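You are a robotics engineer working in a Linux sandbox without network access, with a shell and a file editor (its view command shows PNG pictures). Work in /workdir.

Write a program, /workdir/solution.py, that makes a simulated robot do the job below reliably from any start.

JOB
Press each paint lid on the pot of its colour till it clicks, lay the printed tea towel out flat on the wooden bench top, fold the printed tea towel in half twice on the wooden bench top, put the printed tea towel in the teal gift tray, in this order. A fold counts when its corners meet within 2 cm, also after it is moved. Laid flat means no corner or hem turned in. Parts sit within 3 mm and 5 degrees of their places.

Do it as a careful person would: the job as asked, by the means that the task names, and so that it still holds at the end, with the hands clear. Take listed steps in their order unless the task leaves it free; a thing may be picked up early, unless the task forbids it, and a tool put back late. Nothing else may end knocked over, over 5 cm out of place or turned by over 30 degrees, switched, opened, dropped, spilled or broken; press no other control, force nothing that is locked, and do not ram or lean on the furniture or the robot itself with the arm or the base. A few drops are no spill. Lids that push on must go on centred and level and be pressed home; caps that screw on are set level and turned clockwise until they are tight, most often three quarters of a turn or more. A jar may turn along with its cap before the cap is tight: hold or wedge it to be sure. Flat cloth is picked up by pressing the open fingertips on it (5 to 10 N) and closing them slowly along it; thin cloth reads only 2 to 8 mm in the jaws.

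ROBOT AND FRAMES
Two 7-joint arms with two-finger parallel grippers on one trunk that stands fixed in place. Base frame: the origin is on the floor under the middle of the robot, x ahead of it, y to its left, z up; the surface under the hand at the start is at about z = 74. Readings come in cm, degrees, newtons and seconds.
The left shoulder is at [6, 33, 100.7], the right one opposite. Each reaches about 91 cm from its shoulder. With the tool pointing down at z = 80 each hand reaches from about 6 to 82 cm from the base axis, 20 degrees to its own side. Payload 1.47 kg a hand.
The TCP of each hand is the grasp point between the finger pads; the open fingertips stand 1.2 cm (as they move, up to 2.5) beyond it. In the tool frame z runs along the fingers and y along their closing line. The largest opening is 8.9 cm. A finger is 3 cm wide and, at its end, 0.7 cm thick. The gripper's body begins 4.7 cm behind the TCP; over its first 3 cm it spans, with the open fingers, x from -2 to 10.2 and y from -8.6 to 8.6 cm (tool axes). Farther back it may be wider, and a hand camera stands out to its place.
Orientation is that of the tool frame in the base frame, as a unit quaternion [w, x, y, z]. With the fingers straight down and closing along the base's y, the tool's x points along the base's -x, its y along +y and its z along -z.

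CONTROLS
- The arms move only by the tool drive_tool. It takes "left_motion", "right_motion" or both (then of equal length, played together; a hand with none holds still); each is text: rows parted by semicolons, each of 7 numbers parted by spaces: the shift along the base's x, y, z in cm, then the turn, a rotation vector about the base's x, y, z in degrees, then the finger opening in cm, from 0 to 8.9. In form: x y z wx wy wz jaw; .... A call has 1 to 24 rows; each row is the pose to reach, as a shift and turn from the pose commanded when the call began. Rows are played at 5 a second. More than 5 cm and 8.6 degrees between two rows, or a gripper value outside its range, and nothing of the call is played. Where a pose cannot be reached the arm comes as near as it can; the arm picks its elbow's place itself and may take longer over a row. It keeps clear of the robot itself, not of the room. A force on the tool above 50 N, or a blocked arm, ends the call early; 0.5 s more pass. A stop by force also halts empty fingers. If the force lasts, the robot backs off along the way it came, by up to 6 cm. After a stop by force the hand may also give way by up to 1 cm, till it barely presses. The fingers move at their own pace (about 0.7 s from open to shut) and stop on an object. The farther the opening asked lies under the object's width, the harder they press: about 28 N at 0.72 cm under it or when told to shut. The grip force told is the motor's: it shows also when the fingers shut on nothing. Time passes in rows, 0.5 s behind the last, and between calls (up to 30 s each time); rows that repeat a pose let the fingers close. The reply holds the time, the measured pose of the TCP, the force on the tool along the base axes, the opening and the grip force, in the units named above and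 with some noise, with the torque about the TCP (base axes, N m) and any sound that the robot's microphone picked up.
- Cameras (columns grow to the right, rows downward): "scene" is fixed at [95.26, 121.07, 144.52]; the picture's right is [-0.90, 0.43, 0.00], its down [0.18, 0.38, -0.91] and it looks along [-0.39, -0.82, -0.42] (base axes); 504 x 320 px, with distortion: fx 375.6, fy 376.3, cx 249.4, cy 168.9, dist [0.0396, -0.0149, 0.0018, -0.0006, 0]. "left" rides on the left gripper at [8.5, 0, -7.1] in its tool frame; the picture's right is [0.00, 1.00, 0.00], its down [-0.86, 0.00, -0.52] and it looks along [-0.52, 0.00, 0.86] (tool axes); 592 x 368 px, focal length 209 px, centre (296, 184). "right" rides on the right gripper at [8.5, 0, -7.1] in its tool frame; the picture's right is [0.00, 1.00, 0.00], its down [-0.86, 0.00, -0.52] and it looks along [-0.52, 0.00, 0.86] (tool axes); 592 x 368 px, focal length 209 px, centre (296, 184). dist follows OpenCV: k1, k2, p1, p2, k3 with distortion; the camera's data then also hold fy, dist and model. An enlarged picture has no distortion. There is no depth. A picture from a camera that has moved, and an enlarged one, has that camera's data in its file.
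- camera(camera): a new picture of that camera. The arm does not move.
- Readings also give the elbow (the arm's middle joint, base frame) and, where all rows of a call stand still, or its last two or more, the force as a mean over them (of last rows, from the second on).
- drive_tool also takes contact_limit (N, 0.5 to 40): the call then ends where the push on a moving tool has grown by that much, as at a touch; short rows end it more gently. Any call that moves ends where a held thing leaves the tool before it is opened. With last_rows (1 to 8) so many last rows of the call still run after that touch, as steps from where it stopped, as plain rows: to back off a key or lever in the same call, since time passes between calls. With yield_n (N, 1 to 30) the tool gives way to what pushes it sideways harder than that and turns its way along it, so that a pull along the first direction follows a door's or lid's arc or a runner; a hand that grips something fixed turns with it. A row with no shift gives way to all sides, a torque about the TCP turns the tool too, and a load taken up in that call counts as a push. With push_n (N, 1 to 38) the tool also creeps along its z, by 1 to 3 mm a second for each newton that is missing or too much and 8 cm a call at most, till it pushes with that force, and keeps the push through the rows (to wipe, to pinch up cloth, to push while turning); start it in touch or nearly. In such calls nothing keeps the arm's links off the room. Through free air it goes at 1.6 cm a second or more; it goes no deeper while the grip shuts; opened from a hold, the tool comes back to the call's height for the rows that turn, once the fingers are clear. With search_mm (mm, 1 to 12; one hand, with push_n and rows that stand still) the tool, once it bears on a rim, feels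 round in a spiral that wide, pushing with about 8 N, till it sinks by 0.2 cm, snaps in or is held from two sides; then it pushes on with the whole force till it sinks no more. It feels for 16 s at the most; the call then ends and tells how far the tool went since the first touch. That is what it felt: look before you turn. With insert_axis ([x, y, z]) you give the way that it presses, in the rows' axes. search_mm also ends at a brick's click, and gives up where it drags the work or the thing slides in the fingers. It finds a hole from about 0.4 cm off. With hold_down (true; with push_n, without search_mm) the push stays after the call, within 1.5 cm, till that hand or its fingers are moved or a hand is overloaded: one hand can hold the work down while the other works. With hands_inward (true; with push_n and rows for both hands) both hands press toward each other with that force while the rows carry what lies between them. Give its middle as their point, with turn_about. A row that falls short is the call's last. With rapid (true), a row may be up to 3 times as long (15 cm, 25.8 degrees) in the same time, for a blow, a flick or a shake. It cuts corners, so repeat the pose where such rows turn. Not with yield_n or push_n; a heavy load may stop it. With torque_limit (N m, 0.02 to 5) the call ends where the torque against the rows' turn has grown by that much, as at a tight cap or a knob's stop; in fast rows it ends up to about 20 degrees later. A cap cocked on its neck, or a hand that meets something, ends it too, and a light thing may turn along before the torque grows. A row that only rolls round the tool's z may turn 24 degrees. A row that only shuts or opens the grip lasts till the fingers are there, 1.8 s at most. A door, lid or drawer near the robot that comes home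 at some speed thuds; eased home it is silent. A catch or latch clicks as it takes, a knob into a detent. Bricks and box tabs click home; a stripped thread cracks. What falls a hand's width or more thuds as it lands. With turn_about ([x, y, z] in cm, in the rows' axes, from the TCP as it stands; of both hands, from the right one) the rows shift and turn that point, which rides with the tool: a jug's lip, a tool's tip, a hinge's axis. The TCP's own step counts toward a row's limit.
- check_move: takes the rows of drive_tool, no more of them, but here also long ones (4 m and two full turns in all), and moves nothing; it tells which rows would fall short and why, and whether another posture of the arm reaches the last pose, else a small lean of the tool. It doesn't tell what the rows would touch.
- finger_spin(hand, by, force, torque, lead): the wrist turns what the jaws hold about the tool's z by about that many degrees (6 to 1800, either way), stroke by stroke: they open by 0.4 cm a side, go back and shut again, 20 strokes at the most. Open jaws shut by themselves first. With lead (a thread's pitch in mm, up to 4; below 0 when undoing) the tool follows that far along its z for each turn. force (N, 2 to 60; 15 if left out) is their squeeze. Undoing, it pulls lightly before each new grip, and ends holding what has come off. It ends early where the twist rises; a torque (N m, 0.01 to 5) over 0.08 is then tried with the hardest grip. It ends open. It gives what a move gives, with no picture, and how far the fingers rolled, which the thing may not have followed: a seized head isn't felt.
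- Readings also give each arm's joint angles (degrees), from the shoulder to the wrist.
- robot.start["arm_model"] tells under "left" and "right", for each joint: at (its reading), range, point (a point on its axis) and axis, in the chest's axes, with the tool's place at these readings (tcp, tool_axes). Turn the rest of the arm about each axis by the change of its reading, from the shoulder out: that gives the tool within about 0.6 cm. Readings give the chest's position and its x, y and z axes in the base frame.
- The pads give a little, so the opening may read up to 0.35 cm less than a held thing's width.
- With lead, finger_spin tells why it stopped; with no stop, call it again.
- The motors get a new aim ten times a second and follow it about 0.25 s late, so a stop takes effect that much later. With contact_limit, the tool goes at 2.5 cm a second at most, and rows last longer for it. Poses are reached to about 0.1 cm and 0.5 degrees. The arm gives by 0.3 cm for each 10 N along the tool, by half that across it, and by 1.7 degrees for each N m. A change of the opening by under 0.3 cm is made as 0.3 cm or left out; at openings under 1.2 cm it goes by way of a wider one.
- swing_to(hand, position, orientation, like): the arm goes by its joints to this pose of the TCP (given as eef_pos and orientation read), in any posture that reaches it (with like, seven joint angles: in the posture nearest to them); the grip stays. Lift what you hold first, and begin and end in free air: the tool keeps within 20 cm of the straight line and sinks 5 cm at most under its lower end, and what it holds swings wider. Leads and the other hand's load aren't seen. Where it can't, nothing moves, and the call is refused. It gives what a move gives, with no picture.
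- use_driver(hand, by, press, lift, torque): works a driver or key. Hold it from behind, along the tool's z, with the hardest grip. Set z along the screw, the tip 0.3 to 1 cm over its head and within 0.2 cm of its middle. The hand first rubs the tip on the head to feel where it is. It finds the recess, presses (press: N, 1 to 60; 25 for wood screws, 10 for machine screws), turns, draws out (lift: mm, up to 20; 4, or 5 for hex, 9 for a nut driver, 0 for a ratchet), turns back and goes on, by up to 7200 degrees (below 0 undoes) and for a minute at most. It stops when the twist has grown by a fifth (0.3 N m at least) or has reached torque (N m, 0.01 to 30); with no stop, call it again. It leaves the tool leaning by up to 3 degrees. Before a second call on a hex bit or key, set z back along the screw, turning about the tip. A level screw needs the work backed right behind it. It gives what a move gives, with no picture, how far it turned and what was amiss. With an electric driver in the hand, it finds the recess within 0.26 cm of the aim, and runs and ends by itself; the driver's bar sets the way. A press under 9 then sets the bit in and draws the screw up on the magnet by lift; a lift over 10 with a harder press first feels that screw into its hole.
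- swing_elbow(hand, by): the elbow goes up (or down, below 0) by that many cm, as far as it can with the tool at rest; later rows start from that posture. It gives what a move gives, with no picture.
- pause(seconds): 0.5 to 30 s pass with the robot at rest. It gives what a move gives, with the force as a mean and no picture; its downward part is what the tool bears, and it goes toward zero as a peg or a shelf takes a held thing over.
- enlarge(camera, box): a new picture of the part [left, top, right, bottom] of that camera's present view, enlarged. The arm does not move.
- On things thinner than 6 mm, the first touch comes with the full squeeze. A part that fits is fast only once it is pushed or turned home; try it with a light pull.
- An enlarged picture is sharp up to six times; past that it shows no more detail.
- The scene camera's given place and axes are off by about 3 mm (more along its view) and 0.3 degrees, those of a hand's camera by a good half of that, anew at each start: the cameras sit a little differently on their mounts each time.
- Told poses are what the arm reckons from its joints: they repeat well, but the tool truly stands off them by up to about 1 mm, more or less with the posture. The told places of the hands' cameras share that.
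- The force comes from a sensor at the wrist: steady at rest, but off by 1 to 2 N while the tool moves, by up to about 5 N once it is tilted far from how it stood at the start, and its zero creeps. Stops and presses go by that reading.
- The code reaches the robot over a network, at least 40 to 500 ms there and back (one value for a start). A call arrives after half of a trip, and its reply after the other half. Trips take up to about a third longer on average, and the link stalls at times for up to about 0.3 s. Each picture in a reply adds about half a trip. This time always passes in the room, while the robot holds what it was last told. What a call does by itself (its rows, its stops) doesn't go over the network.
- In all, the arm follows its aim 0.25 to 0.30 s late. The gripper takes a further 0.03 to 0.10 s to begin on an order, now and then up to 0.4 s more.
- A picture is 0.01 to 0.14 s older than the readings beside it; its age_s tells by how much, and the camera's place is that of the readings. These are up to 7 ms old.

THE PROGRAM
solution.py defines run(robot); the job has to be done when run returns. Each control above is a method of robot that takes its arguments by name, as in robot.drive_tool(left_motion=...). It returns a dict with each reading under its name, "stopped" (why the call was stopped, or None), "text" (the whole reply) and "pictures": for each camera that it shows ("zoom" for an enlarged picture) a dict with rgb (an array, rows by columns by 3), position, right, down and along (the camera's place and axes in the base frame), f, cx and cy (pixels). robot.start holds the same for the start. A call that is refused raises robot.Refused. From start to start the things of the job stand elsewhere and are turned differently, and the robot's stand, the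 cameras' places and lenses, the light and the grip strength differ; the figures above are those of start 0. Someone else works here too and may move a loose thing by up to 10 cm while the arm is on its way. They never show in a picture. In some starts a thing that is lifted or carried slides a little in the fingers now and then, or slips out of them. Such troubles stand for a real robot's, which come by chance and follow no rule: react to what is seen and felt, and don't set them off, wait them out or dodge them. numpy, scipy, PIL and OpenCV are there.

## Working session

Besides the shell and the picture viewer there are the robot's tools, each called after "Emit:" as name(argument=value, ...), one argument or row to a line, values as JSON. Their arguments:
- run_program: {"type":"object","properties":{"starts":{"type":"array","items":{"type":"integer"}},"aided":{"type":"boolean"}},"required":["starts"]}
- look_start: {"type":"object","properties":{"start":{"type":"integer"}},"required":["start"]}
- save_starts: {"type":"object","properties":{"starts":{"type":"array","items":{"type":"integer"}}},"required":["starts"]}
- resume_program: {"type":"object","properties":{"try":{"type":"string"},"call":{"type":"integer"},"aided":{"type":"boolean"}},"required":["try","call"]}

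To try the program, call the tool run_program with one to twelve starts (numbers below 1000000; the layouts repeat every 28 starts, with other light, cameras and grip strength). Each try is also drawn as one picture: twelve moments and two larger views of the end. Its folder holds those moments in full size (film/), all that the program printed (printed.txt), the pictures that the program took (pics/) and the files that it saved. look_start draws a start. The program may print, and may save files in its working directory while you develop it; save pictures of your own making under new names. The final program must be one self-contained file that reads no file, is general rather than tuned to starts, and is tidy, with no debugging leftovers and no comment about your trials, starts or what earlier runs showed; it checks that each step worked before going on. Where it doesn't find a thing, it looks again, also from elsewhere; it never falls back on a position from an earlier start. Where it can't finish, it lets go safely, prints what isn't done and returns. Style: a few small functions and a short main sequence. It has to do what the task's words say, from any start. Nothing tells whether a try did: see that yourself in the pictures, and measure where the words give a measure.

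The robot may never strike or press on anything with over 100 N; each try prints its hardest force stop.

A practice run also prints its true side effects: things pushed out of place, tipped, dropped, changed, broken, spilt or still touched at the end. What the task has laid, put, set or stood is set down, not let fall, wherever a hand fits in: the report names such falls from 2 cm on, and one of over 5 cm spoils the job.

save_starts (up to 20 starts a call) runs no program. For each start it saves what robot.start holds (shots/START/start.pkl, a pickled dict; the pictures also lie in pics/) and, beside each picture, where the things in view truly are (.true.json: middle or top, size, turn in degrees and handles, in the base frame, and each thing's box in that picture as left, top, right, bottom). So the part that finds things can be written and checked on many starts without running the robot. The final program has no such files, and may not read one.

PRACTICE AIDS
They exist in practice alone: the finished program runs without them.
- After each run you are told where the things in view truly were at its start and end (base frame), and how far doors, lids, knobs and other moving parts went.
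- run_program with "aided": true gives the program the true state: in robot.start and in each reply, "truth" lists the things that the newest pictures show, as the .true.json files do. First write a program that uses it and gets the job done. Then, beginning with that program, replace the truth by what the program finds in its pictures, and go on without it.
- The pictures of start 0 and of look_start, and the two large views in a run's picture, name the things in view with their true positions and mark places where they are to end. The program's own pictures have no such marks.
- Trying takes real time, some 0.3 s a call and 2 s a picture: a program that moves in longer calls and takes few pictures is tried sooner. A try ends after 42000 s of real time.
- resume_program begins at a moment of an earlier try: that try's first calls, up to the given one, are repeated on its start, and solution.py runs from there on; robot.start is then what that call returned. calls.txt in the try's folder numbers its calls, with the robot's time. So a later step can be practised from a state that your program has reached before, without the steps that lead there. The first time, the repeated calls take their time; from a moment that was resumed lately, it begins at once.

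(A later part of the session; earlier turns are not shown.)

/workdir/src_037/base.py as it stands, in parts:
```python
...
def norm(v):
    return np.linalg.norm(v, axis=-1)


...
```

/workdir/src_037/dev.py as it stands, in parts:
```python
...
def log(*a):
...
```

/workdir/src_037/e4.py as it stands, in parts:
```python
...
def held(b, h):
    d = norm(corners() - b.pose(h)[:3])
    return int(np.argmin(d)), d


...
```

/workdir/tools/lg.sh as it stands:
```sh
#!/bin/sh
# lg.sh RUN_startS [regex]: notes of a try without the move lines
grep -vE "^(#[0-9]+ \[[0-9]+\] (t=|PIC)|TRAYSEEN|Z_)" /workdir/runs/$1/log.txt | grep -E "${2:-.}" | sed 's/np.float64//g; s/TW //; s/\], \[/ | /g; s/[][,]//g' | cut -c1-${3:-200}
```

View /workdir/tmp/a.png

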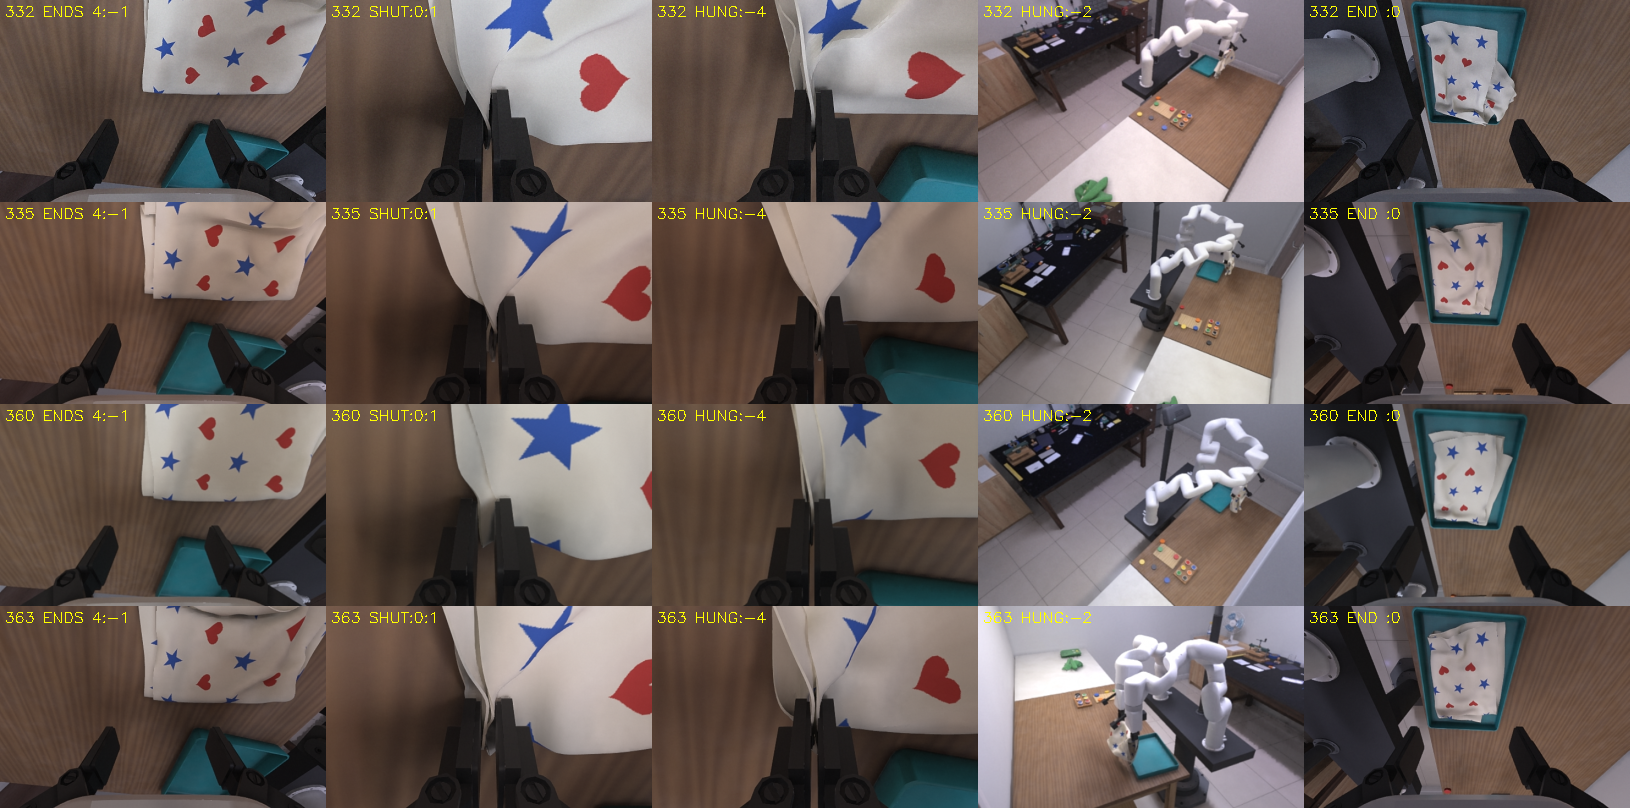

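```bash
cd /workdir; cat > tmp/s1.py <<'EOF'
import glob,re,numpy as np
def tw(l): return np.array([list(map(float,t.split())) for t in re.findall(r'\(([-\d. ]+)\)',l.split('TW')[1].split('xy')[0])])
print('comb passes: widths L R, far-corner z L R')
for d in sorted(glob.glob('runs/03[047]_start*')):
    L=open(d+'/log.txt').read().split('\n'); held=None
    for i,l in enumerate(L):
        if l.startswith('ENDS 1'): deeper=l.split()[2]; pre=tw(l)
        if l.startswith('HELD True'): held=l
        if l.startswith('EARS'): held=None
        if l.startswith('VIEW_flat') and held and l.split()[2]=='True':
            c=tw(l); idx=np.argsort(-c[:,0])[:2]; idx=idx[np.argsort(-c[idx,1])]
            h=tw(held)
            print(d[5:],deeper,held.split()[2:4],'pre',pre[idx,2],'held z',h[idx,2],'after',c[idx,2],'x',c[idx,0]); held=None
print('4-layer bites')
for d in sorted(glob.glob('runs/03[047]_start*')):
    L=open(d+'/log.txt').read().split('\n'); e=None
    for l in L:
        if l.startswith('ENDS 4'): e=l
        if l.startswith('HELD') and e:
            print(d[5:],e.split()[2],'pre z',tw(e)[:,2],e.split('xy')[1],'|',l.split()[1:4],'held z',tw(l)[:,2]); e=None
        if l.startswith('END '): print('     END',l.split('xy',1)[1])
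EOF
python tmp/s1.py
```

```text
comb passes: widths L R, far-corner z L R
030_start225 0 ['0.24', '0.24'] pre [0.1 0.6] held z [2.5 2.6] after [1.6 1.3] x [83.3 83.9]
030_start228 0 ['0.28', '0.24'] pre [0.1 0.1] held z [2.7 2.5] after [1.6 1.6] x [79.1 79.1]
030_start231 0 ['0.24', '0.24'] pre [0.1 0.2] held z [2.7 2.8] after [1.6 1.5] x [78.  79.9]
030_start237 0 ['0.28', '0.28'] pre [0.1 0.1] held z [2.7 2.6] after [1.5 1.5] x [75.2 74.8]
030_start244 0 ['0.24', '0.24'] pre [0.1 0.1] held z [2.5 3.9] after [1.6 1.3] x [75.  75.7]
030_start248 0 ['0.25', '0.25'] pre [0.1 0.1] held z [2.6 3.3] after [1.5 1.3] x [74.1 76.1]
030_start249 0 ['0.25', '0.25'] pre [0.1 0.2] held z [2.5 2.5] after [1.6 1.6] x [83.2 83.4]
030_start251 0 ['0.29', '0.83'] pre [0.1 0.7] held z [2.6 4.3] after [1.6 1.1] x [82.7 83.6]
030_start256 0 ['0.25', '0.25'] pre [0.1 0.1] held z [2.4 4.8] after [1.6 0.1] x [78.6 79.8]
030_start272 0 ['0.28', '0.28'] pre [0.1 0.1] held z [2.7 2.6] after [1.7 1.5] x [74.4 75.1]
030_start276 0 ['0.27', '0.27'] pre [0.4 0.7] held z [2.7 3.9] after [1.1 0.1] x [75.8 76.9]
030_start279 0 ['0.24', '1.04'] pre [0.2 0.3] held z [2.5 2.9] after [1.3 0.8] x [84.4 84.2]
034_start281 0 ['0.26', '0.26'] pre [0.1 0.1] held z [2.8 2.5] after [1.4 1.7] x [84.8 83.8]
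034_start281 0 ['0.26', '0.26'] pre [0.1 0.1] held z [2.6 2.6] after [1.6 1.6] x [83.2 83.9]
034_start284 0 ['0.23', '0.23'] pre [0.2 0.1] held z [2.5 2.6] after [1.6 1.6] x [78.8 80.3]
034_start293 0 ['0.22', '0.29'] pre [0.8 0.3] held z [5.  3.8] after [0.1 1.7] x [75.8 75.1]
034_start300 0 ['0.28', '0.25'] pre [0.1 0.1] held z [2.6 2.8] after [1.6 1.5] x [74.8 75.2]
034_start304 0 ['0.27', '0.27'] pre [0.1 0.1] held z [2.6 2.5] after [1.6 1.5] x [74.7 75.1]
034_start305 0 ['0.24', '0.24'] pre [0.1 0.1] held z [2.5 2.5] after [1.6 1.6] x [83.5 83.4]
034_start307 0 ['0.23', '0.23'] pre [0.8 0.4] held z [5.4 2.5] after [0.1 0.8] x [84.8 86.5]
034_start312 0 ['0.27', '0.27'] pre [0.1 0.1] held z [2.6 2.5] after [1.5 1.6] x [78.5 78.6]
034_start315 0 ['0.24', '0.24'] pre [0.1 0.1] held z [2.5 3.5] after [1.6 1.2] x [78.  80.1]
037_start328 0 ['0.25', '0.25'] pre [0.2 0.1] held z [2.8 2.5] after [1.5 1.7] x [75.3 74.9]
037_start332 0 ['0.28', '0.21'] pre [0.1 0.1] held z [2.4 4.3] after [1.6 0.8] x [75.1 75.8]
037_start335 0 ['0.24', '0.24'] pre [0.1 0.1] held z [2.6 2.5] after [1.6 1.5] x [84.4 84.9]
037_start337 0 ['0.28', '0.25'] pre [0.1 1. ] held z [2.6 4.3] after [1.6 0.1] x [83.6 84.4]
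037_start340 0 ['0.24', '0.24'] pre [0.1 0.1] held z [2.7 2.6] after [1.6 1.4] x [78.9 79.5]
037_start343 0 ['0.29', '0.32'] pre [0.1 0.4] held z [2.6 2.1] after [1.6 0.1] x [78.1 80.7]
037_start349 0 ['0.23', '0.29'] pre [0.1 0.1] held z [2.5 2.6] after [1.6 0.4] x [74.8 75.8]
037_start356 0 ['0.19', '0.24'] pre [2.  0.2] held z [5.1 2.7] after [1.5 1.5] x [73.7 75.6]
037_start360 0 ['0.25', '0.21'] pre [1.2 1.4] held z [2.8 3.4] after [1.3 0.1] x [75.9 74.7]
037_start363 0 ['0.23', '0.23'] pre [0.1 0.1] held z [2.6 2.6] after [1.6 1.9] x [83.7 84.9]
4-layer bites
030_start225 0 pre z [0.1 1.  1.2 0.3]  1.9  | ['True', '0.4', '0.44'] held z [6.7 7.  8.2 7. ]
     END  1.6 xyz 1.7 open 0.26 top 4.3
030_start228 0 pre z [0.7 0.7 0.8 1.4]  2.2  | ['True', '0.4', '0.32'] held z [1.2 7.  7.  7.1]
     END  20.2 xyz 20.2 open 0.26 top 4.9
030_start244 0 pre z [0.1 0.9 1.1 0.9]  2.1  | ['True', '0.41', '0.36'] held z [5.9 7.6 7.5 7. ]
030_start248 0 pre z [0.5 1.4 0.7 0.7]  2.4  | ['True', '0.39', '0.31'] held z [6.3 7.6 7.4 6.7]
030_start249 0 pre z [0.4 1.  0.9 0.7]  1.7  | ['True', '0.36', '0.28'] held z [6.3 7.  7.3 7.1]
     END  2.5 xyz 2.5 open 0.26 top 3.6
030_start256 0 pre z [0.1 1.9 0.1 1.3]  5.1  | ['False', '0.29', '0.5'] held z [0.1 7.3 8.2 8.5]
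030_start272 0 pre z [0.4 1.  1.7 1.5]  2.2  | ['True', '0.38', '0.38'] held z [6.  7.4 8.4 7. ]
     END  2.0 xyz 2.2 open 0.26 top 3.0
030_start276 0 pre z [0.8 0.5 0.1 0.9]  1.6  | ['False', '0.41', '0.27'] held z [6.9 6.7 0.1 8.1]
030_start276 0.4 pre z [1.  0.4 0.1 1.3]  1.4  | ['False', '0.51', '0.32'] held z [8.6 6.9 1.4 7.6]
030_start276 0.8 pre z [1.  0.4 0.1 1.8]  2.2  | ['True', '0.84', '0.27'] held z [6.9 1.7 0.1 8. ]
     END  18.3 xyz 18.3 open 0.25 top 5.0
030_start279 0 pre z [0.7 0.2 0.1 1. ]  2.9  | ['True', '0.45', '0.29'] held z [6.  6.2 2.1 5.8]
034_start281 0 pre z [0.5 0.4 1.  0.4]  1.5  | ['False', '0.35', '0.29'] held z [5.5 6.5 5.6 1. ]
034_start281 0.4 pre z [0.3 0.5 0.8 0.3]  1.5  | ['False', '0.38', '0.32'] held z [6.3 7.8 6.7 0.9]
034_start281 0.8 pre z [0.6 0.9 1.  0.3]  2.5  | ['True', '0.45', '0.77'] held z [7.2 6.9 7.5 0.9]
     END  21.0 xyz 21.0 open 0.25 top 4.3
034_start284 0 pre z [0.6 1.1 1.2 1.3]  2.4  | ['False', '0.34', '0.34'] held z [0.6 7.4 7.2 7.1]
034_start284 0.4 pre z [0.7 2.2 2.4 2.2]  2.5  | ['False', '0.46', '0.3'] held z [0.5 7.6 7.7 7.3]
034_start284 0.8 pre z [0.6 1.5 1.6 1.2]  2.3  | ['True', '0.49', '0.42'] held z [7.  8.4 8.5 8.3]
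     END  2.1 xyz 2.2 open 0.26 top 3.6
034_start293 0 pre z [0.9 0.3 0.7 0.5]  2.8  | ['False', '0.43', '0.29'] held z [6.3 7.  5.7 0.9]
034_start293 0.4 pre z [0.8 0.6 0.7 0.2]  2.5  | ['True', '0.36', '0.4'] held z [7.1 7.2 7.1 5.9]
     END  1.7 xyz 1.8 open 0.26 top 3.0
034_start300 0 pre z [0.4 0.8 0.4 0.3]  2.6  | ['False', '0.45', '0.15'] held z [6.4 0.9 1.6 6.7]
034_start300 0.4 pre z [0.8 1.  2.4 1. ]  11.2  | ['True', '0.45', '0.28'] held z [7.2 0.8 1.1 7.7]
     END  16.3 xyz 16.3 open 0.26 top 4.4
034_start305 0 pre z [0.6 0.9 1.  0.6]  1.5  | ['True', '1.05', '0.41'] held z [6.1 7.4 7.4 6.5]
     END  1.9 xyz 1.9 open 0.24 top 4.4
034_start307 0 pre z [0.8 0.5 0.4 2.2]  3.1  | ['True', '0.33', '0.33'] held z [7.5 7.  5.9 7.6]
     END  19.6 xyz 19.6 open 0.27 top 4.0
034_start312 0 pre z [0.1 3.1 1.  0.3]  22.9  | ['True', '0.27', '0.2'] held z [6.1 3.1 6.9 6.5]
     END  28.9 xyz 28.9 open 0.31 top 5.5
034_start315 0 pre z [0.4 1.2 0.4 0.6]  3.0  | ['True', '0.41', '0.41'] held z [7.5 0.8 7.3 7.5]
     END  25.0 xyz 25.0 open 0.26 top 3.5
037_start332 0 pre z [0.9 0.4 0.2 0.7]  1.9  | ['True', '0.21', '0.45'] held z [0.6 0.3 0.1 1. ]
     END  20.7 xyz 20.7 open 0.3 top 5.4
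037_start335 0 pre z [0.4 0.6 0.8 0.7]  2.6  | ['True', '0.41', '0.37'] held z [0.2 0.7 0.8 0.6]
     END  1.5 xyz 1.5 open 0.25 top 3.7
037_start343 0 pre z [0.1 0.7 0.3 0.4]  1.9  | ['False', '0.32', '0.4'] held z [5.5 6.6 6.9 5.9]
037_start343 0.4 pre z [0.1 1.  0.5 0.6]  1.4  | ['True', '0.51', '0.55'] held z [5.4 7.6 5.8 6.7]
     END  29.8 xyz 29.8 open 0.33 top 4.4
037_start356 0 pre z [0.1 0.6 0.6 0.4]  1.7  | ['True', '0.32', '0.35'] held z [1.3 7.4 7.5 6.4]
     END  28.8 xyz 28.8 open 0.33 top 4.6
037_start360 0 pre z [1.9 0.1 0.5 1.6]  1.5  | ['True', '0.21', '0.36'] held z [1.7 0.1 0.6 1.8]
     END  6.7 xyz 6.7 open 0.27 top 4.0
037_start363 0 pre z [0.4 0.9 0.4 0.5]  2.3  | ['True', '0.27', '0.4'] held z [0.6 1.2 0.7 0.6]
     END  3.7 xyz 3.7 open 0.28 top 3.5
```

```bash
cd /workdir; cat > tmp/s2.py <<'EOF'
import glob,re,sys,numpy as np
np.set_printoptions(precision=1,suppress=True,floatmode='fixed',sign=' ')
def tw(l): return np.array([list(map(float,t.split())) for t in re.findall(r'\(([-\d. ]+)\)',l.split('TW')[1].split('xy')[0])])
def vs(l): return [np.array(list(map(float,t.split(',')))) for t in re.findall(r'\[([-\d., ]+)\]',l.split('TW')[0])]
for side in (0,1):
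  print('side',side,' est-true | B moved | B z | T-grip | T z | B-T')
  R=[]
  for d in sorted(glob.glob('runs/%s_start*'%sys.argv[1])):
    L=open(d+'/log.txt').read().split('\n')
    g=lambda k:[l for l in L if l.startswith(k)]
    if not g('LAID'): continue
    t,dn,la=g('TAILS')[0],g('DOWN')[0],g('LAID')[0]
    e=vs(t)[side]; c=tw(t); b=np.argmin(np.linalg.norm(c[:,:2]-e,axis=1)); T=3-b
    f=tw(la); grip=vs(dn)[side]
    r=np.r_[e-c[b,:2],f[b,:2]-c[b,:2],c[b,2],f[b,2],f[T,:2]-grip[:2],f[T,2],(f[b]-f[T])[:2]]
    R.append(r); print(d[5:],r[:2],r[2:4],r[4:6],r[6:8],r[8:9],r[9:], grip[0])
  print(np.mean(R,0),np.std(R,0))
EOF
python tmp/s2.py "03[47]"
```

```text
side 0  est-true | B moved | B z | T-grip | T z | B-T
034_start281 [ 0.9  0.3] [ 0.8  0.2] [ 1.6  1.1] [ 1.4  1.2] [ 1.4] [ 1.7  0.5] 57.11
034_start284 [ 0.8 -0.1] [ 1.3 -0.1] [ 1.6  0.3] [ 2.7  1.5] [ 0.4] [ 1.1  0.0] 52.13
034_start293 [-0.1  0.4] [ 0.1  0.1] [ 0.1  0.1] [ 1.9  1.5] [ 1.8] [ 1.6 -0.6] 53.78
034_start300 [ 1.2 -0.3] [ 1.6  0.1] [ 1.6  1.2] [ 3.5  0.9] [ 1.4] [ 0.2  1.0] 52.75
034_start304 [ 0.9 -0.2] [ 0.6 -0.1] [ 1.6  1.1] [ 3.1  1.3] [ 1.1] [-0.2  0.5] 52.69
034_start305 [ 1.1 -0.0] [ 1.3  0.0] [ 1.6  0.8] [ 3.2  1.4] [ 0.9] [ 0.3  0.2] 57.53
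034_start307 [-0.3  0.4] [-0.1  0.2] [ 0.1  0.1] [ 2.7  1.0] [ 2.6] [ 0.4  0.7] 57.3
034_start312 [ 0.9 -0.1] [ 1.1  0.0] [ 1.5  0.4] [ 3.1  1.2] [ 1.7] [ 0.4  0.5] 52.95
034_start315 [ 1.0  0.1] [ 1.0  0.1] [ 1.6  1.0] [ 2.8  1.0] [ 1.6] [ 0.4  0.7] 51.22
037_start328 [ 0.5 -0.2] [ 0.5  0.0] [ 1.5  1.1] [ 3.1  2.1] [ 1.2] [ 0.1  0.3] 52.89
037_start332 [ 0.8  0.9] [ 0.7  0.2] [ 1.6  0.9] [ 2.8  1.2] [ 0.7] [ 0.4 -0.4] 54.42
037_start335 [ 1.1 -0.1] [ 1.0  0.1] [ 1.7  1.0] [ 3.0  2.1] [ 1.1] [ 0.1  0.2] 56.88
037_start337 [ 1.0 -0.3] [ 0.7  0.0] [ 1.6  1.2] [ 2.5  1.5] [ 1.4] [ 0.5  0.7] 56.81
037_start340 [ 1.3  0.0] [ 2.0  0.2] [ 1.6  0.6] [ 3.6  1.8] [ 0.5] [ 0.4  0.5] 53.3
037_start343 [ 1.1  0.2] [ 0.9  0.0] [ 1.6  1.2] [ 2.2  1.9] [ 1.6] [ 0.7 -0.2] 51.85
037_start349 [ 0.9  0.2] [ 0.8  0.1] [ 1.6  0.9] [ 2.2  1.5] [ 0.5] [ 1.0  0.0] 54.61
037_start356 [ 0.6  0.1] [ 0.8  0.0] [ 1.6  1.0] [ 3.1  1.8] [ 1.0] [ 0.3  0.2] 52.0
037_start360 [ 0.5  0.5] [ 0.6  0.0] [ 1.3  0.6] [ 2.2  1.8] [ 1.0] [ 1.3 -0.3] 54.52
037_start363 [ 1.0 -0.0] [ 3.1  0.9] [ 1.6  1.2] [ 4.6  2.5] [ 1.7] [ 0.7  0.5] 56.54
[ 0.8  0.1  1.0  0.1  1.4  0.8  2.8  1.5  1.2  0.6  0.3] [ 0.4  0.3  0.7  0.2  0.5  0.4  0.7  0.4  0.5  0.5  0.4]
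side 1  est-true | B moved | B z | T-grip | T z | B-T
034_start281 [ 0.8 -0.0] [ 0.6  0.0] [ 1.6  1.2] [ 1.9 -0.9] [ 1.9] [ 0.6 -0.4] 59.69
034_start284 [ 1.4  0.2] [ 1.8  0.0] [ 1.7  0.8] [ 2.1 -0.5] [ 2.3] [ 1.1 -0.4] 56.5
034_start293 [ 0.8 -0.1] [ 0.7 -0.2] [ 1.7  1.2] [ 2.1 -1.3] [ 2.0] [ 0.4  0.2] 54.88
034_start300 [ 0.8 -0.2] [ 1.9  0.0] [ 1.5  1.1] [ 2.9 -0.7] [ 0.3] [ 1.0 -0.4] 54.61
034_start304 [ 0.9  0.0] [ 1.8 -0.1] [ 1.5  1.3] [ 3.4 -0.2] [ 1.3] [ 0.4 -1.1] 55.11
034_start305 [ 0.8 -0.2] [ 0.9  0.0] [ 1.6  1.5] [ 2.4 -0.8] [ 1.6] [ 0.4 -0.3] 58.61
034_start307 [ 0.4 -0.0] [ 0.9  0.2] [ 0.8  0.4] [ 2.8  0.0] [ 1.1] [ 0.4 -0.9] 60.99
034_start312 [ 0.9 -0.6] [ 1.4  0.0] [ 1.5  0.4] [ 2.9 -0.1] [ 0.5] [ 0.5 -0.4] 54.84
034_start315 [ 0.2 -0.6] [ 1.8 -0.1] [ 1.2  0.3] [ 3.2 -0.3] [ 0.5] [ 1.1  0.1] 56.12
037_start328 [ 1.1 -0.1] [ 1.5  0.0] [ 1.7  1.4] [ 2.3 -1.9] [ 1.7] [ 0.9  0.2] 54.67
037_start332 [ 0.1  0.1] [ 0.1 -0.1] [ 0.7  0.3] [ 3.0 -1.6] [ 0.4] [-0.3  0.1] 55.42
037_start335 [ 0.3 -0.4] [ 0.7  0.1] [ 1.5  0.9] [ 2.6 -1.1] [ 1.4] [ 0.7 -0.1] 59.34
037_start337 [ 0.1 -0.3] [ 1.5  0.1] [ 0.1  0.1] [ 3.0 -0.9] [ 0.6] [ 1.0 -0.2] 59.57
037_start340 [ 0.5  0.0] [ 1.0 -0.1] [ 1.4  0.8] [ 2.6 -2.0] [ 0.7] [ 0.6  0.2] 55.79
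037_start343 [ 0.3 -0.9] [ 0.8 -0.4] [ 0.1  0.1] [ 1.9 -0.9] [ 2.5] [ 1.5  0.3] 55.73
037_start349 [ 0.2 -0.2] [ 1.7  0.0] [ 0.4  0.4] [ 1.9 -0.7] [ 1.9] [ 2.3 -0.6] 55.74
037_start356 [ 0.9 -0.2] [ 1.3  0.1] [ 1.5  1.2] [ 2.3 -1.5] [ 1.7] [ 1.0  0.4] 55.23
037_start360 [ 0.0  0.3] [ 0.0 -0.1] [ 0.1  0.1] [ 1.6 -1.9] [ 1.7] [ 1.1 -0.6] 53.83
037_start363 [ 1.8 -0.6] [ 2.2  0.3] [ 2.0  1.5] [ 2.8 -0.9] [ 1.8] [ 0.5  0.4] 60.72
[ 0.6 -0.2  1.2 -0.0  1.2  0.8  2.5 -1.0  1.4  0.8 -0.2] [ 0.5  0.3  0.6  0.1  0.6  0.5  0.5  0.6  0.7  0.5  0.4]
```

```bash
cd /workdir; for s in 333 361 332 343 360; do echo == $s; tools/lg.sh 037_start$s "SETBACK|VIEW_flat|TIP|EARS|NOTE|COMBED|FETCHED|ENDS 1|RELAX" 250 | head -24; done
```

```text
== 333
VIEW_flat 0 False None 0.33 (81.1 53.1 0.1) (73.6 52.7 0.1) (77.7 48.5 0.8) (79.5 52.5 1.3) xy 7.5 xyz 7.5 open 0.21 top 6.3 (64.3 42.6 (0.52))
FETCHED (56.1 2.7 0.3) (66.5 13.8 0.1) (72.4 22.7 3.2) (62.2 18.2 0.1) xy 25.8 xyz 26.0 open 0.25 top 6.5
TIP 3.0 49.08 (38.6 -10.0 (0.37)) 0.17 3.7 23.2 38.4 24.3 41.3 20.5 0.4 17.9
EARS 59.87 -1.29 26.42  35.4 21.6 1.4 22.3 33.7 10.7 26.5 7.8
NOTE U30.1/8.0/0.15
COMBED 35.4 -1.59 (47.7 -15.5 0.3) (75.6 -8.4 0.6) (81.0 14.2 1.1) (77.6 -11.3 1.3) xy 44.6 xyz 44.6 open 0.33 top 3.3
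VIEW_flat 1 False None 0.33 (47.7 -15.5 0.3) (75.6 -8.4 0.6) (81.0 14.2 1.1) (77.6 -11.3 1.3) xy 44.6 xyz 44.6 open 0.33 top 3.3 (47.4 -15.4 (0.0))
TIP 3.0 47.0 (40.5 -13.4 (0.62)) (52.6 0.8 (0.62)) 0.36 2.7 22.3 35.7 22.8 34.2 21.9 0.4 18.9
EARS 56.84 6.51 20.03  31.6 19.5 1.3 21.8 35.3 12.1 20.9 10.8
SETBACK the fingers did not get the corner 'take_ear'
VIEW_flat 0 False None 0.32 (33.0 -19.5 0.3) (50.1 -3.2 2.3) (38.2 14.7 0.1) (52.8 -3.5 0.6) xy 34.6 xyz 34.6 open 0.33 top 3.8 
TIP 3.0 42.74 (45.3 -11.7 (0.06)) 0.31 4.6 20.1 33.6 23.8 30.9 21.4 0.5 11.8
EARS 54.85 8.11 17.49  27.7 17.7 2.3 18.4 33.5 14.0 19.1 12.3
SETBACK the fingers did not get the corner 'take_ear'
VIEW_flat 0 False None 0.33 (32.6 -17.0 0.3) (48.0 -4.0 1.7) (36.7 13.6 0.1) (49.8 -3.1 0.5) xy 30.9 xyz 30.9 open 0.33 top 3.9 (57.3 7.6 (0.83))
TIP 3.0 50.61  0.31 40.5 32.5 3.5 23.6 1.3 12.5 37.1 31.5
EARS 57.55 8.89 20.57 (43.9 12.0 (0.86) -270) 1.5 21.1 34.9 38.8 20.9 0.8 35.0 25.4
SETBACK the fingers did not get the corner 'take_ear'
VIEW_flat 0 False None 0.36 (36.7 15.6 1.3) (57.9 9.6 0.1) (39.4 -21.0 1.9) (61.8 -16.2 0.1) xy 40.5 xyz 40.5 open 0.38 top 4.1 
TIP 3.0 45.29  0.24 1.6 19.0 34.9 28.4 37.5 29.3 4.2 14.0
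EARS 56.43 11.04 19.1  38.1 22.8 1.5 18.3 42.7 22.0 19.6 3.7
SETBACK the fingers did not get the corner 'take_ear'
VIEW_flat 0 False None 0.28 (32.9 -24.6 0.9) (45.4 -8.0 1.0) (37.3 11.9 1.3) (54.0 7.8 0.1) xy 38.7 xyz 38.7 open 0.29 top 5.6 
== 361
VIEW_flat 0 False None 0.31 (81.1 53.1 0.1) (73.6 52.7 0.1) (77.7 48.5 0.8) (79.5 52.5 1.3) xy 7.5 xyz 7.5 open 0.21 top 6.3 (64.7 42.7 (0.68))
FETCHED (57.5 12.3 0.5) (58.3 13.4 2.0) (70.6 22.9 0.2) (58.8 17.3 2.0) xy 16.9 xyz 16.9 open 0.25 top 5.6
TIP 3.0 34.29  0.28 12.2 6.8 31.4 28.4 24.3 28.6 0.7 6.6
TIP 3.0 41.97 (45.4 -9.8 (0.98)) 0.6 31.8 35.8 3.1 5.4 10.8 12.7 32.9 36.8
TIP 3.0 40.37  0.24 12.4 15.9 36.3 32.9 27.1 25.1 0.9 5.3
SETBACK no two opposite corners found 'take_diagonal'
VIEW_flat 0 False None 0.29 (70.4 -15.6 0.4) (69.6 -20.2 0.2) (50.5 1.4 0.5) (50.3 -4.5 0.1) xy 28.8 xyz 28.8 open 0.28 top 5.4 
TIP 3.0 45.85 (42.0 -10.4 (0.04)) 0.16 36.2 30.6 23.1 4.5 1.7 11.1 22.0 33.7
EARS 60.58 7.25 23.85  0.6 21.6 20.1 33.7 24.8 4.4 13.0 38.9
NOTE U28.0/4.0/-0.10
COMBED 35.2 -1.5 (83.8 13.5 0.5) (78.9 -15.2 0.1) (42.9 -10.0 0.1) (37.0 1.0 2.0) xy 48.4 xyz 48.5 open 0.64 top 3.5
VIEW_flat 1 False 90 0.67 (83.8 13.5 0.5) (78.9 -15.2 0.1) (42.9 -10.0 0.1) (37.0 1.0 2.0) xy 48.4 xyz 48.5 open 0.64 top 3.5 (35.9 1.7 (0.0)) (84.4 13.6 (0.0)) (41.2 -18.0 (0.28))
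ENDS 1 0 36.07 1.65 41.24 -17.66 (83.8 13.5 0.5) (78.9 -15.2 0.1) (42.9 -10.0 0.1) (37.0 1.0 2.0) xy 48.4 xyz 48.5 open 0.64 top 3.5
SETBACK the edge is out of shape 'take_edge'
VIEW_flat 0 False 90 0.67 (83.8 13.5 0.5) (78.9 -15.2 0.1) (42.9 -10.0 0.1) (37.0 1.0 2.0) xy 48.4 xyz 48.5 open 0.64 top 3.5 (35.9 1.7 (0.0)) (84.5 13.6 (0.0)) (41.2 -18.0 (0.2))
ENDS 1 0 36.09 1.61 41.25 -17.63 (83.8 13.5 0.5) (78.9 -15.2 0.1) (42.9 -10.0 0.1) (37.0 1.0 2.0) xy 48.4 xyz 48.5 open 0.64 top 3.5
SETBACK the edge is out of shape 'take_edge'
VIEW_flat 0 False 90 0.67 (83.8 13.5 0.5) (78.9 -15.2 0.1) (42.9 -10.0 0.1) (37.0 1.0 2.0) xy 48.4 xyz 48.5 open 0.64 top 3.5 (36.0 1.7 (0.0)) (84.5 13.6 (0.0)) (41.2 -18.0 (0.25))
ENDS 1 0 36.08 1.66 41.26 -17.7 (83.8 13.5 0.5) (78.9 -15.2 0.1) (42.9 -10.0 0.1) (37.0 1.0 2.0) xy 48.4 xyz 48.5 open 0.64 top 3.5
SETBACK the edge is out of shape 'take_edge'
VIEW_flat 0 False 90 0.67 (83.8 13.5 0.5) (78.9 -15.2 0.1) (42.9 -10.0 0.1) (37.0 1.0 2.0) xy 48.4 xyz 48.5 open 0.64 top 3.5 (35.9 1.8 (0.0)) (84.5 13.5 (0.0)) (41.2 -18.0 (0.28))
ENDS 1 0 36.09 1.65 41.25 -17.64 (83.8 13.5 0.5) (78.9 -15.2 0.1) (42.9 -10.0 0.1) (37.0 1.0 2.0) xy 48.4 xyz 48.5 open 0.64 top 3.5
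SETBACK the edge is out of shape 'take_edge'
== 332
VIEW_flat 0 False None 0.39 (67.9 40.7 0.1) (60.5 40.2 0.1) (64.6 36.1 0.8) (66.4 40.2 1.3) xy 7.4 xyz 7.4 open 0.21 top 6.3 (51.3 30.4 (0.73))
FETCHED (38.5 3.7 1.4) (45.1 8.6 0.6) (62.0 12.2 3.1) (49.0 7.4 2.2) xy 25.0 xyz 25.0 open 0.22 top 6.3
TIP 3.0 40.3  0.24 5.0 25.6 28.2 29.0 40.5 27.7 8.2 15.5
TIP 3.0 42.76 (41.1 -2.9 (0.0)) (55.2 -4.7 (0.48)) 0.49 39.5 24.9 8.4 19.5 0.4 16.5 37.2 27.1
EARS 42.37 -2.24 15.12  0.8 11.4 31.5 29.7 16.4 6.0 29.3 17.5
SETBACK the fingers did not get the corner 'take_ear'
VIEW_flat 0 False None 0.25 (30.5 8.4 0.1) (36.4 -2.7 0.1) (25.7 -26.3 0.1) (45.5 -19.5 0.1) xy 35.0 xyz 35.0 open 0.26 top 3.7 (45.6 -19.2 (0.0))
TIP 3.0 43.4 (38.0 -7.6 (0.0)) (48.9 -2.5 (0.89)) 0.35 37.6 27.5 4.4 18.3 0.2 11.8 34.3 34.1
EARS 51.11 -4.15 23.48  0.7 24.2 31.9 30.4 24.6 0.5 35.2 20.4
NOTE U25.5/16.8/-0.26
COMBED 27.0 -10.21 (76.6 3.1 0.1) (69.4 -15.8 0.1) (31.9 -35.1 0.1) (27.5 -1.7 0.1) xy 58.8 xyz 58.8 open 0.82 top 2.4
VIEW_flat 1 False 90 0.86 (76.6 3.1 0.1) (69.4 -15.8 0.1) (31.9 -35.1 0.1) (27.5 -1.7 0.1) xy 58.8 xyz 58.8 open 0.82 top 2.4 (27.2 -1.1 (0.04)) (76.7 4.1 (0.4))
ENDS 1 0 27.44 -1.43 31.7 -34.98 (76.6 3.1 0.1) (69.4 -15.8 0.1) (31.9 -35.1 0.1) (27.5 -1.7 0.1) xy 58.8 xyz 58.8 open 0.82 top 2.4
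NOTE U30.9/8.6/0.00
COMBED 27.0 -10.21 (27.4 6.4 1.9) (26.4 -27.7 0.4) (75.8 -27.6 0.8) (75.1 6.1 1.6) xy 59.3 xyz 59.3 open 1.0 top 1.9
VIEW_flat 2 True 90 1.06 (27.4 6.4 1.9) (26.4 -27.7 0.4) (75.8 -27.6 0.8) (75.1 6.1 1.6) xy 59.3 xyz 59.3 open 1.0 top 1.9 (26.0 -27.4 (0.0)) (26.0 7.7 (0.0)) (76.0 -27.6 (0.0)) (76.2 7.5 (0.0))
ENDS 1 0 26.91 7.64 26.4 -27.5 (27.4 6.4 1.9) (26.4 -27.7 0.4) (75.8 -27.6 0.8) (75.1 6.1 1.6) xy 59.3 xyz 59.3 open 1.0 top 1.9
== 343
VIEW_flat 0 False None 0.32 (73.3 24.9 0.1) (66.0 23.2 0.1) (70.7 19.8 0.8) (71.8 24.1 1.3) xy 7.5 xyz 7.5 open 0.21 top 6.3 
FETCHED (43.0 -10.2 0.3) (58.4 -22.5 1.6) (71.5 -9.0 0.3) (54.8 -7.7 2.6) xy 28.5 xyz 28.5 open 0.3 top 5.1
TIP 3.0 53.82 (32.3 -24.1 (0.0)) 0.4 0.7 22.5 45.8 30.2 45.5 27.6 0.3 21.1
EARS 52.59 -13.2 20.12 (37.3 -23.4 (0.89) -200) 44.0 21.7 1.0 24.6 46.2 16.4 21.4 8.5
SETBACK the fingers did not get the corner 'take_ear'
RELAX right -129.5 -10.1 130.9 102.4 7.8 71.4 89.5
VIEW_flat 0 False None 0.3 (29.6 -53.3 0.1) (44.4 -27.4 0.2) (33.2 -6.5 0.2) (53.8 -21.6 0.1) xy 46.9 xyz 46.9 open 0.31 top 6.1 
TIP 3.0 48.7 (37.2 -25.9 (0.0)) 0.21 7.1 20.3 41.5 30.2 38.5 25.8 0.3 16.9
EARS 54.38 -14.88 21.81 (54.1 -13.4 (0.71) -255) 35.9 18.1 1.4 24.3 42.3 19.3 23.5 5.6
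NOTE U25.5/25.5/-0.44
COMBED 30.8 -25.64 (29.3 -41.3 0.4) (28.2 -13.0 0.1) (77.5 -10.1 0.7) (73.8 -41.1 0.6) xy 57.4 xyz 57.4 open 0.85 top 1.9
VIEW_flat 1 False 90 0.9 (29.3 -41.3 0.4) (28.2 -13.0 0.1) (77.5 -10.1 0.7) (73.8 -41.1 0.6) xy 57.4 xyz 57.4 open 0.85 top 1.9 (27.6 -12.3 (0.0)) (77.9 -9.4 (0.0)) (81.0 -35.8 (0.46))
ENDS 1 0 28.15 -12.93 29.5 -43.41 (29.3 -41.3 0.4) (28.2 -13.0 0.1) (77.5 -10.1 0.7) (73.8 -41.1 0.6) xy 57.4 xyz 57.4 open 0.85 top 1.9
NOTE U28.2/7.1/0.01
COMBED 30.8 -25.64 (80.7 -40.2 0.1) (78.1 -6.8 1.6) (30.1 -8.5 0.1) (31.8 -43.1 0.1) xy 59.7 xyz 59.7 open 1.0 top 1.6
VIEW_flat 2 True 90 1.07 (80.7 -40.2 0.1) (78.1 -6.8 1.6) (30.1 -8.5 0.1) (31.8 -43.1 0.1) xy 59.7 xyz 59.7 open 1.0 top 1.6 (29.5 -7.7 (0.0)) (31.7 -43.2 (0.0)) (79.7 -5.9 (0.04)) (81.8 -40.3 (0.52))
ENDS 1 0 30.04 -8.41 31.95 -43.24 (80.7 -40.2 0.1) (78.1 -6.8 1.6) (30.1 -8.5 0.1) (31.8 -43.1 0.1) xy 59.7 xyz 59.7 open 1.0 top 1.6
== 360
VIEW_flat 0 False None 0.37 (67.9 40.7 0.1) (60.5 40.2 0.1) (64.6 36.1 0.8) (66.4 40.2 1.3) xy 7.4 xyz 7.4 open 0.21 top 6.3 (51.7 30.6 (0.62))
FETCHED (41.1 -11.0 0.4) (47.2 -1.1 0.1) (61.5 6.1 0.6) (52.9 0.7 1.5) xy 26.6 xyz 26.6 open 0.25 top 5.2
TIP 3.0 46.76 (38.4 0.6 (0.0)) 0.4 2.5 22.9 43.6 35.4 45.3 30.1 0.7 9.6
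EARS 44.22 -3.64 18.42  45.6 41.8 1.6 13.9 39.8 25.6 17.7 17.6
SETBACK the fingers did not get the corner 'take_ear'
VIEW_flat 0 False None 0.39 (25.1 -38.5 0.1) (52.2 -27.9 1.0) (26.3 10.7 0.1) (27.1 -6.3 0.1) xy 49.2 xyz 49.2 open 0.39 top 5.0 (52.4 -27.8 (0.0))
TIP 3.0 53.86  0.25 43.5 28.5 1.2 25.7 0.2 22.0 43.3 29.5
EARS 58.83 -4.41 31.91  0.6 32.3 43.0 27.3 32.6 0.3 41.9 14.0
NOTE U33.3/11.3/-0.10
COMBED 27.0 -10.18 (73.1 4.6 0.1) (75.7 -27.4 0.1) (26.5 -29.7 0.1) (25.9 4.2 1.1) xy 59.0 xyz 59.0 open 1.0 top 1.2
VIEW_flat 1 False 90 1.05 (73.1 4.6 0.1) (75.7 -27.4 0.1) (26.5 -29.7 0.1) (25.9 4.2 1.1) xy 59.0 xyz 59.0 open 1.0 top 1.2 (25.0 6.0 (0.0)) (26.4 -29.6 (0.0)) (75.8 -26.8 (0.1)) (75.6 5.8 (0.76))
ENDS 1 0 24.7 4.89 26.49 -29.69 (73.1 4.6 0.1) (75.7 -27.4 0.1) (26.5 -29.7 0.1) (25.9 4.2 1.1) xy 59.0 xyz 59.0 open 1.0 top 1.2
NOTE U30.9/9.0/0.00
COMBED 27.0 -10.18 (26.9 6.6 1.2) (27.6 -28.0 1.4) (75.3 -27.7 1.4) (75.6 5.2 0.1) xy 59.3 xyz 59.3 open 0.99 top 1.4
VIEW_flat 2 False 90 1.04 (26.9 6.6 1.2) (27.6 -28.0 1.4) (75.3 -27.7 1.4) (75.6 5.2 0.1) xy 59.3 xyz 59.3 open 0.99 top 1.4 (27.0 -27.3 (0.0)) (26.4 7.8 (0.0)) (76.5 -27.6 (0.0)) (76.0 6.2 (0.0))
ENDS 1 0 26.69 6.98 27.42 -27.55 (26.9 6.6 1.2) (27.6 -28.0 1.4) (75.3 -27.7 1.4) (75.6 5.2 0.1) xy 59.3 xyz 59.3 open 0.99 top 1.4
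NOTE U30.9/5.1/0.01
COMBED 27.0 -10.18 (75.9 6.8 1.3) (74.7 -27.9 0.1) (25.4 -25.5 0.1) (27.2 8.9 0.3) xy 60.1 xyz 60.1 open 1.0 top 1.5
VIEW_flat 3 True 90 1.06 (75.9 6.8 1.3) (74.7 -27.9 0.1) (25.4 -25.5 0.1) (27.2 8.9 0.3) xy 60.1 xyz 60.1 open 1.0 top 1.5 (25.3 -25.3 (0.0)) (27.1 9.8 (0.0)) (75.0 -27.4 (0.0)) (77.1 7.5 (0.0))
ENDS 1 0 27.08 8.84 25.3 -25.37 (75.9 6.8 1.3) (74.7 -27.9 0.1) (25.4 -25.5 0.1) (27.2 8.9 0.3) xy 60.1 xyz 60.1 open 1.0 top 1.5
```

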